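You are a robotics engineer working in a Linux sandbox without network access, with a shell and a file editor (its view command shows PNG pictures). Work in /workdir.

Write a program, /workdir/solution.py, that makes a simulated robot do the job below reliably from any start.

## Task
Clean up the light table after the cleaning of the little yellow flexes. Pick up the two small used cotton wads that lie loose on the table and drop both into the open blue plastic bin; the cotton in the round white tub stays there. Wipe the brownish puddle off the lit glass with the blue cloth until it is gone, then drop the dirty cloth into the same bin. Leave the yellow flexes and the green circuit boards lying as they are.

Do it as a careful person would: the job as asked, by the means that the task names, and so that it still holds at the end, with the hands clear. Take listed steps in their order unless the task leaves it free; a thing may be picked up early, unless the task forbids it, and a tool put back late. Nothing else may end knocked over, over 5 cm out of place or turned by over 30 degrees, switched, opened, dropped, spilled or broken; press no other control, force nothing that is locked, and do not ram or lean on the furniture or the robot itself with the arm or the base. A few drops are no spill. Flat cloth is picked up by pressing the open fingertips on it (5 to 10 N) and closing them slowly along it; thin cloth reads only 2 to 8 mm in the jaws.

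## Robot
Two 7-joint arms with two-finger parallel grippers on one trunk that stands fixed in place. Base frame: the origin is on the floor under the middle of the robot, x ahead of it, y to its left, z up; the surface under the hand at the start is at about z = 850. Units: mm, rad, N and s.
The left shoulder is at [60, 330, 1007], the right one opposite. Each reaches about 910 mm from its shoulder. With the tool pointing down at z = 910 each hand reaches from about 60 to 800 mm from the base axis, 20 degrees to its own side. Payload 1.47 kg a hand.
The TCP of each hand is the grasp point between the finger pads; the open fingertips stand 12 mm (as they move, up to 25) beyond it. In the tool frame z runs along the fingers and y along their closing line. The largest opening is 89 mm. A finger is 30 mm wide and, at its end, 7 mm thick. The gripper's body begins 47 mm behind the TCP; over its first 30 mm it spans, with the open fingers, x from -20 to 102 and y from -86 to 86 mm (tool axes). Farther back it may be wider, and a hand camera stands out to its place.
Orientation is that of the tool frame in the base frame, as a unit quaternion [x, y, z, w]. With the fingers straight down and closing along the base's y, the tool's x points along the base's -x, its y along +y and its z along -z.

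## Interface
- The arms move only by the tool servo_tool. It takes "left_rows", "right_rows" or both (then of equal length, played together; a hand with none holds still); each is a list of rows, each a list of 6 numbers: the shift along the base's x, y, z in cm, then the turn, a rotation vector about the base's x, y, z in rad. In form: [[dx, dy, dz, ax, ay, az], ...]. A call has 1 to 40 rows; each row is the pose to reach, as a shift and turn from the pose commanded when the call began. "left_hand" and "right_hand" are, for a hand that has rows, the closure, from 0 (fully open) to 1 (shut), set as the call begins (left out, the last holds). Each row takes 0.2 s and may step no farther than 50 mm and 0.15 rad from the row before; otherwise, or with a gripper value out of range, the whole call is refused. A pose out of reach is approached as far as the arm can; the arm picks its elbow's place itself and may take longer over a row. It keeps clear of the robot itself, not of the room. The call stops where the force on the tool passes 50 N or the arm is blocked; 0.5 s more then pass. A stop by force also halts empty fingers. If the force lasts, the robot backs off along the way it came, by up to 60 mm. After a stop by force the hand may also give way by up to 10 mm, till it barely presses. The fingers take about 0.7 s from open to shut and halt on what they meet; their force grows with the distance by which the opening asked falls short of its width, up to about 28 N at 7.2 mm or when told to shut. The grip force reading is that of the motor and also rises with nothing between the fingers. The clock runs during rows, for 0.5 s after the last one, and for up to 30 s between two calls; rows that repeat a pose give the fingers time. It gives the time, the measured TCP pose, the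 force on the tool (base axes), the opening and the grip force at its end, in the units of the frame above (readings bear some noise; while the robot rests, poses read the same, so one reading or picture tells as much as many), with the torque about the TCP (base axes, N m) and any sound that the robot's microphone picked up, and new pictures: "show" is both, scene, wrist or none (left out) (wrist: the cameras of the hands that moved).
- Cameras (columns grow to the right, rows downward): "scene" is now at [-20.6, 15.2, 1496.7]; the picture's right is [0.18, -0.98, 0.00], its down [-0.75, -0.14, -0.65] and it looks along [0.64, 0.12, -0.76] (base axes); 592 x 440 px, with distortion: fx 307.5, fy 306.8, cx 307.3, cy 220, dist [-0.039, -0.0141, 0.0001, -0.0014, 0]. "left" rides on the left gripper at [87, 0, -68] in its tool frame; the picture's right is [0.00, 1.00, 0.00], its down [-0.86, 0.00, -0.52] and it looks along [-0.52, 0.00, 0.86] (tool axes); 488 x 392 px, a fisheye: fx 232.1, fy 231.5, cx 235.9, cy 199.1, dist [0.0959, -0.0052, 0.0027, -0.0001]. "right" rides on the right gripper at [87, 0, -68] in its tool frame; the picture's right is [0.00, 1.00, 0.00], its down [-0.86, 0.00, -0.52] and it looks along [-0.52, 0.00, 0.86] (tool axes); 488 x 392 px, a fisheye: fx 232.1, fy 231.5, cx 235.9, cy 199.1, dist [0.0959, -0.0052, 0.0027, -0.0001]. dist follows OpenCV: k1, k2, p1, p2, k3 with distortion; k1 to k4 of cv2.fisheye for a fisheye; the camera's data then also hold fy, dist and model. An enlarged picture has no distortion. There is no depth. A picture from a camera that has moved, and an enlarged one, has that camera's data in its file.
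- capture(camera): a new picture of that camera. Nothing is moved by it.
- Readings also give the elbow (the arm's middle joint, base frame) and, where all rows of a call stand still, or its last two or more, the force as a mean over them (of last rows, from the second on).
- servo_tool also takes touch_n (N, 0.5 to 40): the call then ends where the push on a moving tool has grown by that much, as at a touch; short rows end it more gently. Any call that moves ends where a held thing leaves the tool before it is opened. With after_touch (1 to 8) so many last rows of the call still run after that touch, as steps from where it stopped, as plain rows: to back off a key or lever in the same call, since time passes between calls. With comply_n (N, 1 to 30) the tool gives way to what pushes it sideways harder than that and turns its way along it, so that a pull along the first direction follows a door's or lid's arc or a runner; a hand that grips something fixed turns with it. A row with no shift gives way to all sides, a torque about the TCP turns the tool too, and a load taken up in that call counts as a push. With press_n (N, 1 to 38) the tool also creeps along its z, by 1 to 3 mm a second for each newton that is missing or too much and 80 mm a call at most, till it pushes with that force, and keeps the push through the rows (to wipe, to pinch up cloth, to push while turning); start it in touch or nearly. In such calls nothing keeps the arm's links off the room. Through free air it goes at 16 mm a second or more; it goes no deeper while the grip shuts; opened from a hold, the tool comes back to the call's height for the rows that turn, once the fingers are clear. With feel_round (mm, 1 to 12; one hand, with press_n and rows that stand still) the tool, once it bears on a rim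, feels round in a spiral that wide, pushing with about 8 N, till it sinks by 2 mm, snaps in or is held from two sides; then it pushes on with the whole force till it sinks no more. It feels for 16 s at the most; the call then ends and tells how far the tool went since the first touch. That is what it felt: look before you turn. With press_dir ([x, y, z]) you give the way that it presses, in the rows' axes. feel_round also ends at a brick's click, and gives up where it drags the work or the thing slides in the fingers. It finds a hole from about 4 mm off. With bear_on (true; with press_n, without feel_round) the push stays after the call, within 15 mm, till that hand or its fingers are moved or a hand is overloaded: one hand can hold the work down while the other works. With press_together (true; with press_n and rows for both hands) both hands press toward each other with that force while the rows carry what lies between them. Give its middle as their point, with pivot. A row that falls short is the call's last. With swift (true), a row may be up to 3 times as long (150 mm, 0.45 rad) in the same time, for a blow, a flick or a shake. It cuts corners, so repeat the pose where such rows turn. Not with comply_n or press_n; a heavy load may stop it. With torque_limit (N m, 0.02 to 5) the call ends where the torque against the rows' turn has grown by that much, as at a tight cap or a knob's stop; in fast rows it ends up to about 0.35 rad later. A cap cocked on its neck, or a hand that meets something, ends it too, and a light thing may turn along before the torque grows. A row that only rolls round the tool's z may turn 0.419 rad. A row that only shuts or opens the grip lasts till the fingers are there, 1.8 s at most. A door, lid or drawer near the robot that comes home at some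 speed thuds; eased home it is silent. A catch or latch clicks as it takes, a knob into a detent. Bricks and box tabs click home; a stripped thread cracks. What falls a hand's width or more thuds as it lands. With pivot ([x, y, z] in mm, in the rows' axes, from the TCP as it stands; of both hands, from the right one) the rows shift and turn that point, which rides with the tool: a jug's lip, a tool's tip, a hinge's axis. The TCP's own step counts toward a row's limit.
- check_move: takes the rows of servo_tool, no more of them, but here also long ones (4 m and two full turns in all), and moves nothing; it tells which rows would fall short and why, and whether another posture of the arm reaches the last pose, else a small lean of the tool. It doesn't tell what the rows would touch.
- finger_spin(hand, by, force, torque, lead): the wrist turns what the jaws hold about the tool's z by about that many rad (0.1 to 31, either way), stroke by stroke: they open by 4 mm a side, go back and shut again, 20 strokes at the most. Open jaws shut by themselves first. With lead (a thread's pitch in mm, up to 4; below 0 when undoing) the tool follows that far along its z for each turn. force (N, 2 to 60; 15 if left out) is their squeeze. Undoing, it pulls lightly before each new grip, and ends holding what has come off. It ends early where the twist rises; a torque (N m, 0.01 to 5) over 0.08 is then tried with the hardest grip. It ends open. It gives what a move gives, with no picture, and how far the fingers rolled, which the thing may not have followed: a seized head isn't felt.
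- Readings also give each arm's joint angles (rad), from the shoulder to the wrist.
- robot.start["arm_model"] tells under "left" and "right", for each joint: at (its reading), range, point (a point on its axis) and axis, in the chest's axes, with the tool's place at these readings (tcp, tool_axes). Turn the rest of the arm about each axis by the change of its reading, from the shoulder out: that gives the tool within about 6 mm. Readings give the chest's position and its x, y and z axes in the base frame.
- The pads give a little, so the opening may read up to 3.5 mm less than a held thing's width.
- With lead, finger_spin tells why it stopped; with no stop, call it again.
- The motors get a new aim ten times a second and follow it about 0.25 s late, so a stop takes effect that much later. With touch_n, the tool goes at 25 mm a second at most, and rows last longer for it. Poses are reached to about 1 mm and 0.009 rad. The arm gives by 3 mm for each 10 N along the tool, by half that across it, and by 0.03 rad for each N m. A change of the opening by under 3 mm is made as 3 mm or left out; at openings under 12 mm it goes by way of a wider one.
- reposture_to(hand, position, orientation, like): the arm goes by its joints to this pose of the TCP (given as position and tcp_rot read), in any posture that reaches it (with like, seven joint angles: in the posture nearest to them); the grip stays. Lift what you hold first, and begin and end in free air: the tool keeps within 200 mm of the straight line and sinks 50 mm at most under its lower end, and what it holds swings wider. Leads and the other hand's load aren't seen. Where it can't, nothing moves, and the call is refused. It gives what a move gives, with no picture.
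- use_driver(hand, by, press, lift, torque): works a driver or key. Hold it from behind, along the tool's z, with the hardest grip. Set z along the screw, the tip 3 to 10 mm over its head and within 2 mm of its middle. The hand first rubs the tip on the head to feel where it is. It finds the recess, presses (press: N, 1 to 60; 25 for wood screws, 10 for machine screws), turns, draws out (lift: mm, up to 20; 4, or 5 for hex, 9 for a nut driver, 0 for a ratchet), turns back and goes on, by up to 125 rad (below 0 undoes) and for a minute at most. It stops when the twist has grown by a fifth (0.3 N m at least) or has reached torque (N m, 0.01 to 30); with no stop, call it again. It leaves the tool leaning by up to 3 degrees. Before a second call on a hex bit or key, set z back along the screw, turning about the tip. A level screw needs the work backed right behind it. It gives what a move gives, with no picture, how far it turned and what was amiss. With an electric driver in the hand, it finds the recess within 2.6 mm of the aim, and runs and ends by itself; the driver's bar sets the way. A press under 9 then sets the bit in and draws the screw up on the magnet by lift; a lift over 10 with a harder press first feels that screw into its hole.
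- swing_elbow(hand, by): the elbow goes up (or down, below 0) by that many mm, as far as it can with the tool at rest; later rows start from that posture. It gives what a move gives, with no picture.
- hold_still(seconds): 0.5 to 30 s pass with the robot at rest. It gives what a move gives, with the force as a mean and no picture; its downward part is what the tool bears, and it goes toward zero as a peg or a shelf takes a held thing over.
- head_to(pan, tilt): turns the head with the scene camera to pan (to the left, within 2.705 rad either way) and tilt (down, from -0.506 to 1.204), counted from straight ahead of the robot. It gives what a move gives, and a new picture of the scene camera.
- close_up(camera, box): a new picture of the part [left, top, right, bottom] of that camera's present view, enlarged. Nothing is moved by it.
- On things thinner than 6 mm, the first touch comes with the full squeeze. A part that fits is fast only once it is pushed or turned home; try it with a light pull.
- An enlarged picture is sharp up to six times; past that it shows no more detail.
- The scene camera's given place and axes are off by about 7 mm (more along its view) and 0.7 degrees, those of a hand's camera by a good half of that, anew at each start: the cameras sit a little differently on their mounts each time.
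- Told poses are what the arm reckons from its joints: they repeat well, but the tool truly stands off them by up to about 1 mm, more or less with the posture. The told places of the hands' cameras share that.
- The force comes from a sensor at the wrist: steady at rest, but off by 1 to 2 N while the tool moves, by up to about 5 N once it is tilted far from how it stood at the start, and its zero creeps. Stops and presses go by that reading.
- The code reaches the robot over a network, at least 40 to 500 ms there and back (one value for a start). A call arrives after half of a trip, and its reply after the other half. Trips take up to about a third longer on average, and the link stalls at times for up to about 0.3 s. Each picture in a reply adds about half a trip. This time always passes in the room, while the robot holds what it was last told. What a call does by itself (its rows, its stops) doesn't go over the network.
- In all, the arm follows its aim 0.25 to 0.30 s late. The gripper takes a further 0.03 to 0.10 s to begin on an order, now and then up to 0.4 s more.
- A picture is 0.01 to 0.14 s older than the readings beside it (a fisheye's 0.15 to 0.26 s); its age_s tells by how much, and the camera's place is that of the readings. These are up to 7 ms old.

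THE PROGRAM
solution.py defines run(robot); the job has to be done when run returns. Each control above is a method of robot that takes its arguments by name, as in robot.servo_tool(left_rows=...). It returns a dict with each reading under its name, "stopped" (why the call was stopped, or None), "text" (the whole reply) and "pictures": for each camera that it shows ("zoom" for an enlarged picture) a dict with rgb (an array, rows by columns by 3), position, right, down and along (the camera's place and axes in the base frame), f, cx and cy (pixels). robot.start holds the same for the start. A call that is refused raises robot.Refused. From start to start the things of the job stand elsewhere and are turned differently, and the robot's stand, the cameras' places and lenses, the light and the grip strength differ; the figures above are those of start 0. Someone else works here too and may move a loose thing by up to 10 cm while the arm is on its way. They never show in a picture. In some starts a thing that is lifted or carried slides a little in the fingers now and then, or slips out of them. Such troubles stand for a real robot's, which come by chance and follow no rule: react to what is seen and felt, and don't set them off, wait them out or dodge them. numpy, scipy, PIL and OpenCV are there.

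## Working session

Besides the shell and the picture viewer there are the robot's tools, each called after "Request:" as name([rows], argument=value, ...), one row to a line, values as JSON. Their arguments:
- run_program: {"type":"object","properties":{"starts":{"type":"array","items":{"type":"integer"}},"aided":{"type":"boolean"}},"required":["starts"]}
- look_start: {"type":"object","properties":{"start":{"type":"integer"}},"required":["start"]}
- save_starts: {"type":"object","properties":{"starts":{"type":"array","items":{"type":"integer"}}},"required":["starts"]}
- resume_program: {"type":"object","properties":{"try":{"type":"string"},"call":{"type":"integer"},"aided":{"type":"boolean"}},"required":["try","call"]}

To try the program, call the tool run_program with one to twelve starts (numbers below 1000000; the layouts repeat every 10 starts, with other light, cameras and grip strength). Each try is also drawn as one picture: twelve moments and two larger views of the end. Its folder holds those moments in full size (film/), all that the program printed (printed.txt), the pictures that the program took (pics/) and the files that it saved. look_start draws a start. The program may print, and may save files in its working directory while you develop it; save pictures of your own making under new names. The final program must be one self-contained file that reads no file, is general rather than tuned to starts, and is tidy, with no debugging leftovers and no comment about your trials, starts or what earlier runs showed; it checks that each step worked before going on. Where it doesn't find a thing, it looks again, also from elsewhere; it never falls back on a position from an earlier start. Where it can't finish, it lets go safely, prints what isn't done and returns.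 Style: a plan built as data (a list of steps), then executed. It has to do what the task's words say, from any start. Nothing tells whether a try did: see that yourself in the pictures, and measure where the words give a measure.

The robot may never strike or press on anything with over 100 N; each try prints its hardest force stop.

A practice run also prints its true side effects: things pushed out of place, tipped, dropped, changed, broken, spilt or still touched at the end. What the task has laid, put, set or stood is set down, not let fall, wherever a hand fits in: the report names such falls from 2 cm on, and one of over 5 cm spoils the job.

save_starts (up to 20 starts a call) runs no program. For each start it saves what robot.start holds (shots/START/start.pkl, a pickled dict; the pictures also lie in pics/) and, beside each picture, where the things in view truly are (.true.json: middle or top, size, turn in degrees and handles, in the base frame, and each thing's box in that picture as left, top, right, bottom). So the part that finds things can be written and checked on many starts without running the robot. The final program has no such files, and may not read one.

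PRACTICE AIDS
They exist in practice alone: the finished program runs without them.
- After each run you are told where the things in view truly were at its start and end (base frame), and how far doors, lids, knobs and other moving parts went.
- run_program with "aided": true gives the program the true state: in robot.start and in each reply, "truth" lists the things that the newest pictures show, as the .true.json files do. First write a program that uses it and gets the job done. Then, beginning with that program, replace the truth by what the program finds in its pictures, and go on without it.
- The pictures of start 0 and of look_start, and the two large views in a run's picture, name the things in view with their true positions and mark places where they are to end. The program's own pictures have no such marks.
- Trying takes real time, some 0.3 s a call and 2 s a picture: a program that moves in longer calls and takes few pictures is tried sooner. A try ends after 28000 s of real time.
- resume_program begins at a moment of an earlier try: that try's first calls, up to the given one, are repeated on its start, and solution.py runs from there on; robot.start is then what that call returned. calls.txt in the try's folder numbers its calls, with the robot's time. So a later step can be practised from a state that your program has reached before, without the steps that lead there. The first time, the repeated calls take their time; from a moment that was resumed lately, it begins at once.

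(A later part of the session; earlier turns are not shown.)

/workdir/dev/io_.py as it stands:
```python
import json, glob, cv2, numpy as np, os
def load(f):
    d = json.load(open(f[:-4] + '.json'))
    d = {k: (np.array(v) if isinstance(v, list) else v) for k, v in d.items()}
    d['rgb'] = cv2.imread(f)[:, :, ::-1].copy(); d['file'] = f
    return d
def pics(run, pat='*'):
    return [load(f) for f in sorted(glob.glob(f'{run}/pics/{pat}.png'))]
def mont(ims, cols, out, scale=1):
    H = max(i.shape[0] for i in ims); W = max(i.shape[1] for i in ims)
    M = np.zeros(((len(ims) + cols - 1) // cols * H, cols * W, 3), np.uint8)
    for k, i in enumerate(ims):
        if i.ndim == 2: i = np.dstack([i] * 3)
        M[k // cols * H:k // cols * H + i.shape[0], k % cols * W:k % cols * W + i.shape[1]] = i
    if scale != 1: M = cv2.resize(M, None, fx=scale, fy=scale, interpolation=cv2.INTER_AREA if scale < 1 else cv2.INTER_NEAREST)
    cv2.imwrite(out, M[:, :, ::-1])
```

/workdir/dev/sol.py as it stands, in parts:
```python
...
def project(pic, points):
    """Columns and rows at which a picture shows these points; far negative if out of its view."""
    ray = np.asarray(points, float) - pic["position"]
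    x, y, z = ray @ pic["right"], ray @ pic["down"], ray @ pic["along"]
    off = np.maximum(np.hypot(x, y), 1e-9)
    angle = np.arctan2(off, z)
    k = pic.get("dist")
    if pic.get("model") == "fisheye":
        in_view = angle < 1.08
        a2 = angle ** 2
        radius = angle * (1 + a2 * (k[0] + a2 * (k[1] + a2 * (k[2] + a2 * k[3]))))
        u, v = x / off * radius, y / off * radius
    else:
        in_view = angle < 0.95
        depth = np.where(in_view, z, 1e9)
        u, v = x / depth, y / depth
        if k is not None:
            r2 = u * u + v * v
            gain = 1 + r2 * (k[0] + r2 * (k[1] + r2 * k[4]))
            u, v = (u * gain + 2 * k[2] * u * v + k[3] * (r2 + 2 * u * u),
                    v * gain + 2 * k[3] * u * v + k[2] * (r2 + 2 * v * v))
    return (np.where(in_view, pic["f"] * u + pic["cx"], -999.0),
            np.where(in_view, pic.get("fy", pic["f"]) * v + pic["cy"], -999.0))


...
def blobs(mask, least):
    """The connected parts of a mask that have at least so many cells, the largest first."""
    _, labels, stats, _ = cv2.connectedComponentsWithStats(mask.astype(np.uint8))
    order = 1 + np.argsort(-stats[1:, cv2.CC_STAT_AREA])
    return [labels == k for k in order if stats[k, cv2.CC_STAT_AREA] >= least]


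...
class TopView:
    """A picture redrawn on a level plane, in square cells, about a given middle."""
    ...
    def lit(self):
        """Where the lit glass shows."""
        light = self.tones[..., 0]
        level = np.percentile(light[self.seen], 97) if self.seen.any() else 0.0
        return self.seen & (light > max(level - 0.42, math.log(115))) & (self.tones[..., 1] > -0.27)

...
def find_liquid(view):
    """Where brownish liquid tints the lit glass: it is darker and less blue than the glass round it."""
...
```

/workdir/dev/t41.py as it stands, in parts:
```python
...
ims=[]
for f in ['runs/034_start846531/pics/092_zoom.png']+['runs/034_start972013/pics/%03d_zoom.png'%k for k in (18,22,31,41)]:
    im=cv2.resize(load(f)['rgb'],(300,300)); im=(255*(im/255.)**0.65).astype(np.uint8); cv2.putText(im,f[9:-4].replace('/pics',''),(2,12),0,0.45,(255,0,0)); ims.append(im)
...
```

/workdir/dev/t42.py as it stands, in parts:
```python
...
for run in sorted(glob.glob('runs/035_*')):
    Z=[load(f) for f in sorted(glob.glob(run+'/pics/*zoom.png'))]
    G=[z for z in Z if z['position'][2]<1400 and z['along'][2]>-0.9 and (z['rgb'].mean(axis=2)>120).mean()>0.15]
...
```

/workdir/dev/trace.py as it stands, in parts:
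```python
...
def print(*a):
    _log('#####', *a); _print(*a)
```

View /workdir/view/b.png

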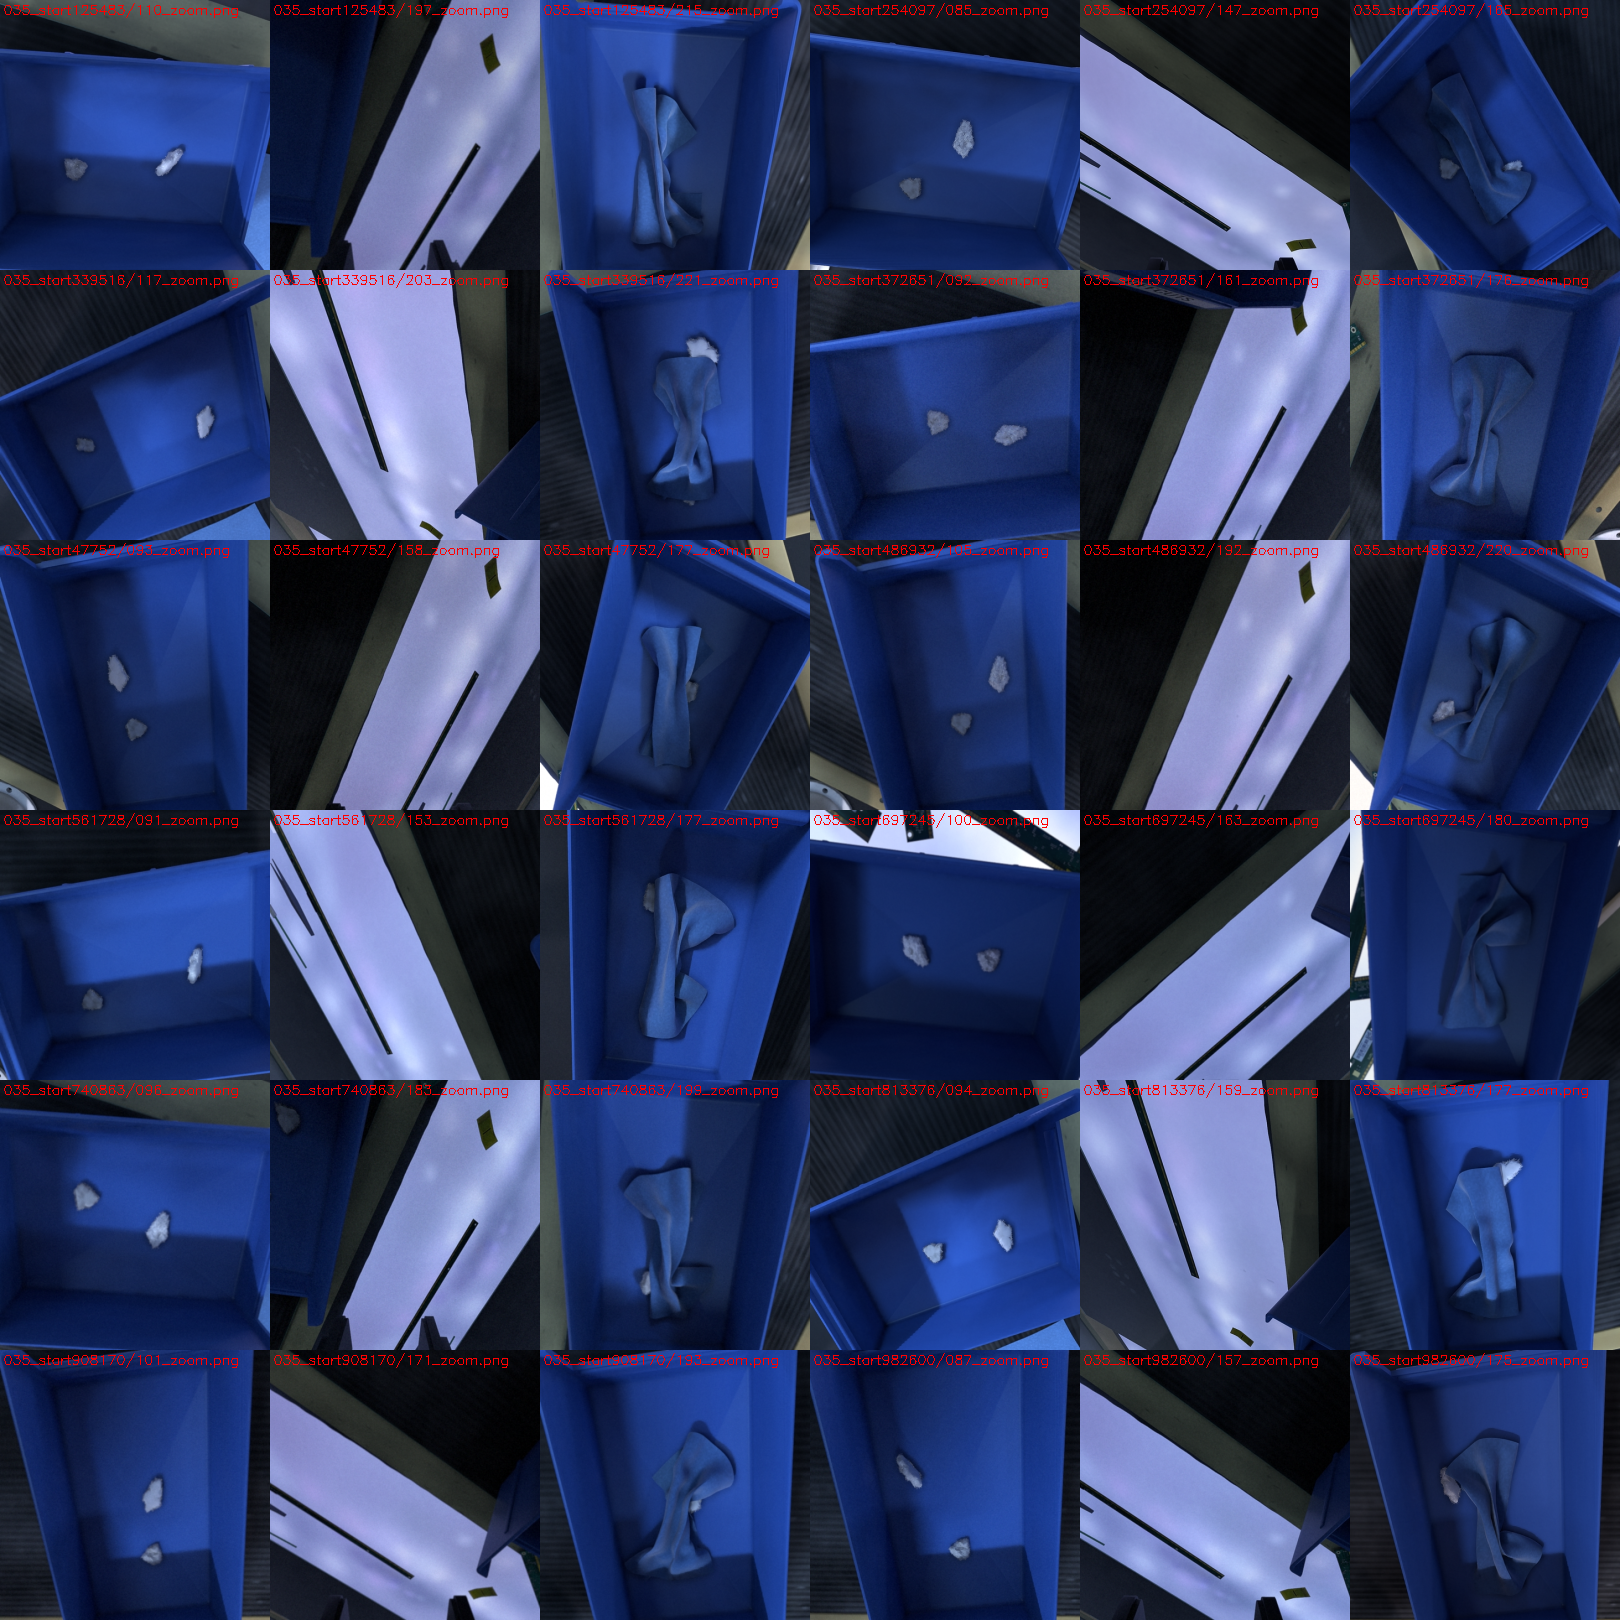

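View /workdir/view/a.png

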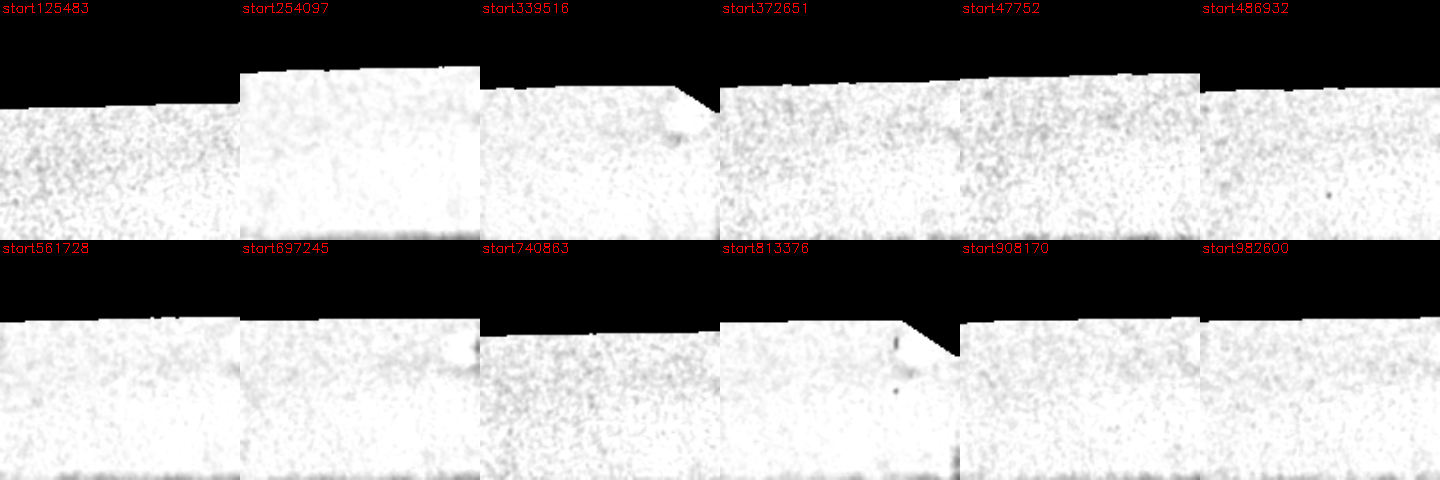

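```bash
cd /workdir && cat > dev/t43.py <<'EOF'
import sys; sys.path.insert(0,'dev')
from io_ import *
from sol import *
ims=[]
for run in ['runs/035_start372651','runs/035_start125483','runs/035_start740863','runs/034_start972013']:
    Z=[load(f) for f in sorted(glob.glob(run+'/pics/*zoom.png'))]
    G=[z for z in Z if z['position'][2]<1400 and z['along'][2]>-0.93 and (z['rgb'].mean(axis=2)>120).mean()>0.15]
    first=[z for z in G if blobs(find_liquid(TopView(z,(560,50),100,1.5)),2000/2.25)][-1]
    head=load(run+'/pics/000_scene.png')
    for z,g in ((first,0.7),(G[-1],0.7),(G[-1],0)):
        v=TopView(z,(555,50),(65,100),0.4); im=v.rgb
        im=(255*(im/255.)**g).astype(np.uint8) if g else np.clip(im.astype(float)*4.5,0,255).astype(np.uint8)
        im=np.ascontiguousarray(im[::-1,::-1]); cv2.putText(im,z['file'][9:-4].replace('/pics',''),(2,12),0,0.45,(255,0,0)); ims.append(im)
        if g:
            col=v.lit()[:,200:300].mean(axis=1)+find_liquid(v)[:,200:300].mean(axis=1); w=find_liquid(v)
            print(z['file'][9:],'lit from x',v.xy[np.argmax(col>0.5),0,0].round(),'liquid x',(v.xy[w][:,0].min().round(),v.xy[w][:,0].max().round()) if w.any() else None)
mont(ims,3,'view/a.png')
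EOF
python3 dev/t43.py
```

```text
start372651/pics/099_zoom.png lit from x 508.0 liquid x (np.float64(505.0), np.float64(586.0))
start372651/pics/161_zoom.png lit from x 511.0 liquid x None
start125483/pics/117_zoom.png lit from x 508.0 liquid x (np.float64(504.0), np.float64(583.0))
start125483/pics/197_zoom.png lit from x 528.0 liquid x None
start740863/pics/103_zoom.png lit from x 520.0 liquid x (np.float64(515.0), np.float64(598.0))
start740863/pics/183_zoom.png lit from x 531.0 liquid x None
start972013/pics/115_zoom.png lit from x 519.0 liquid x (np.float64(515.0), np.float64(598.0))
start972013/pics/168_zoom.png lit from x 534.0 liquid x None
```

View /workdir/view/a.png

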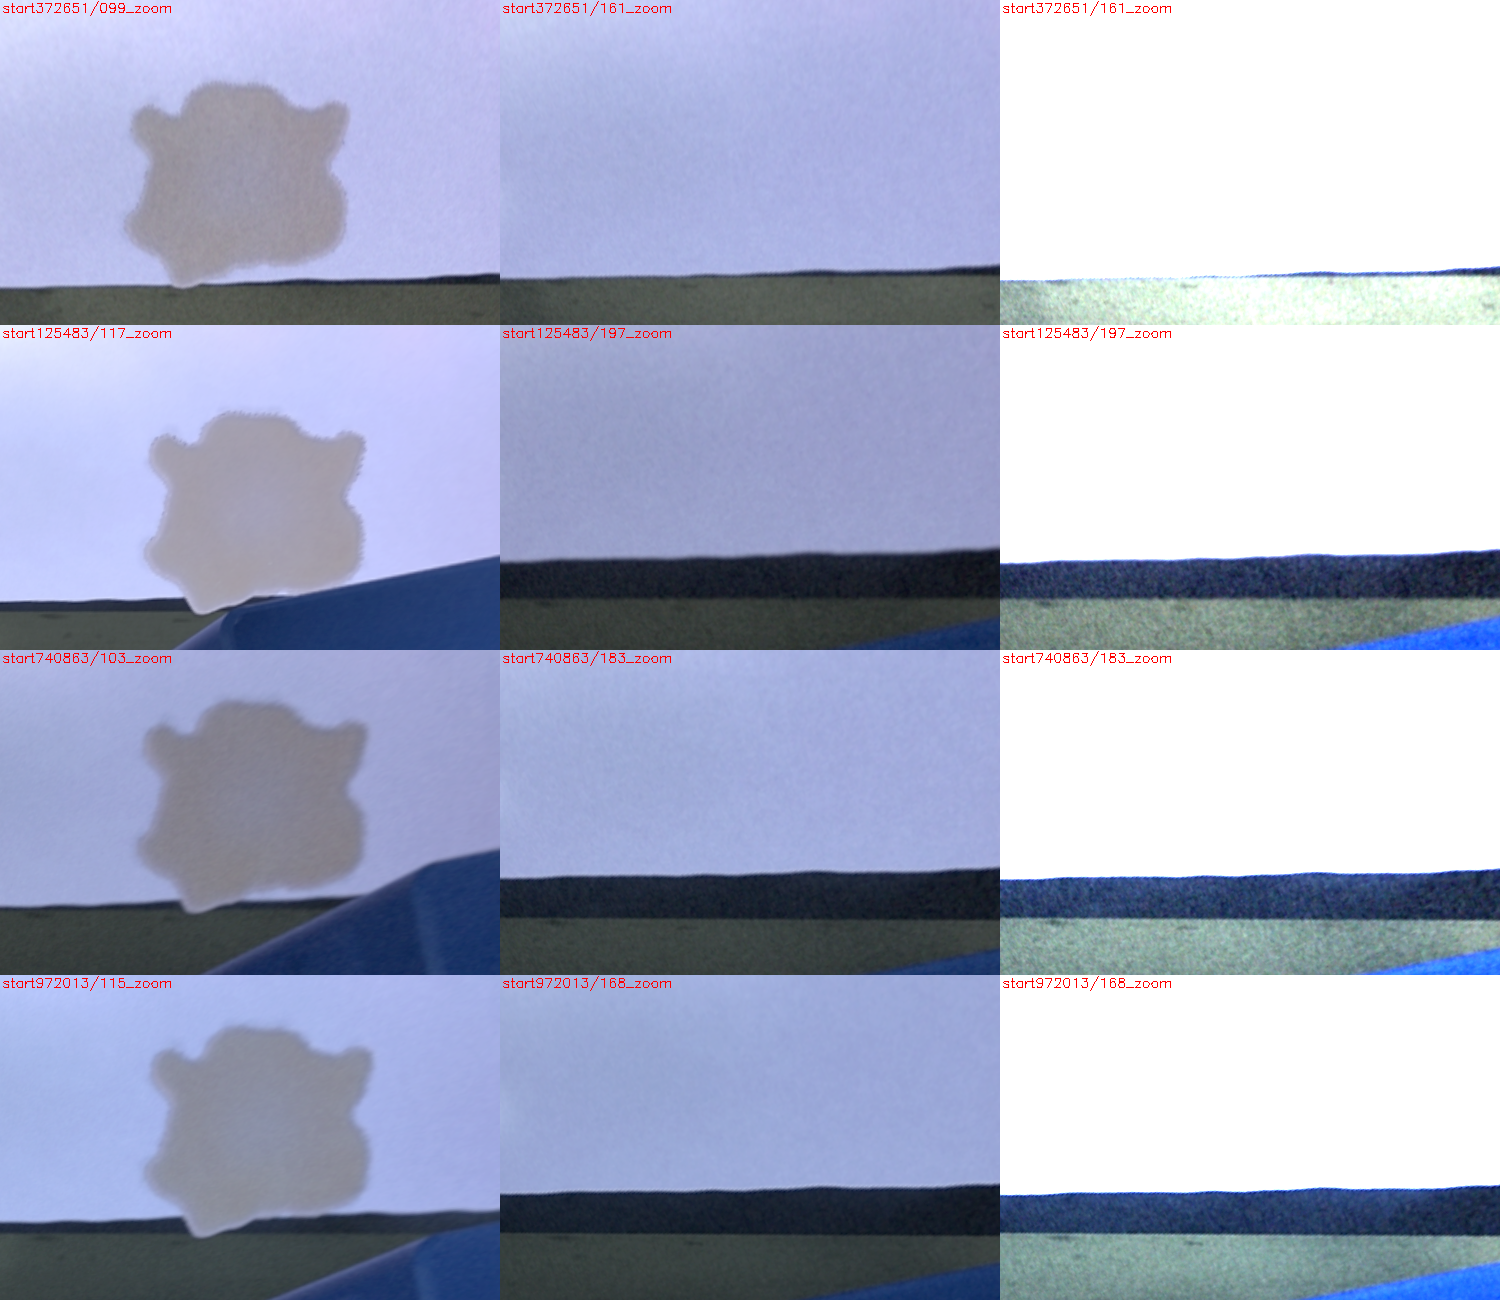

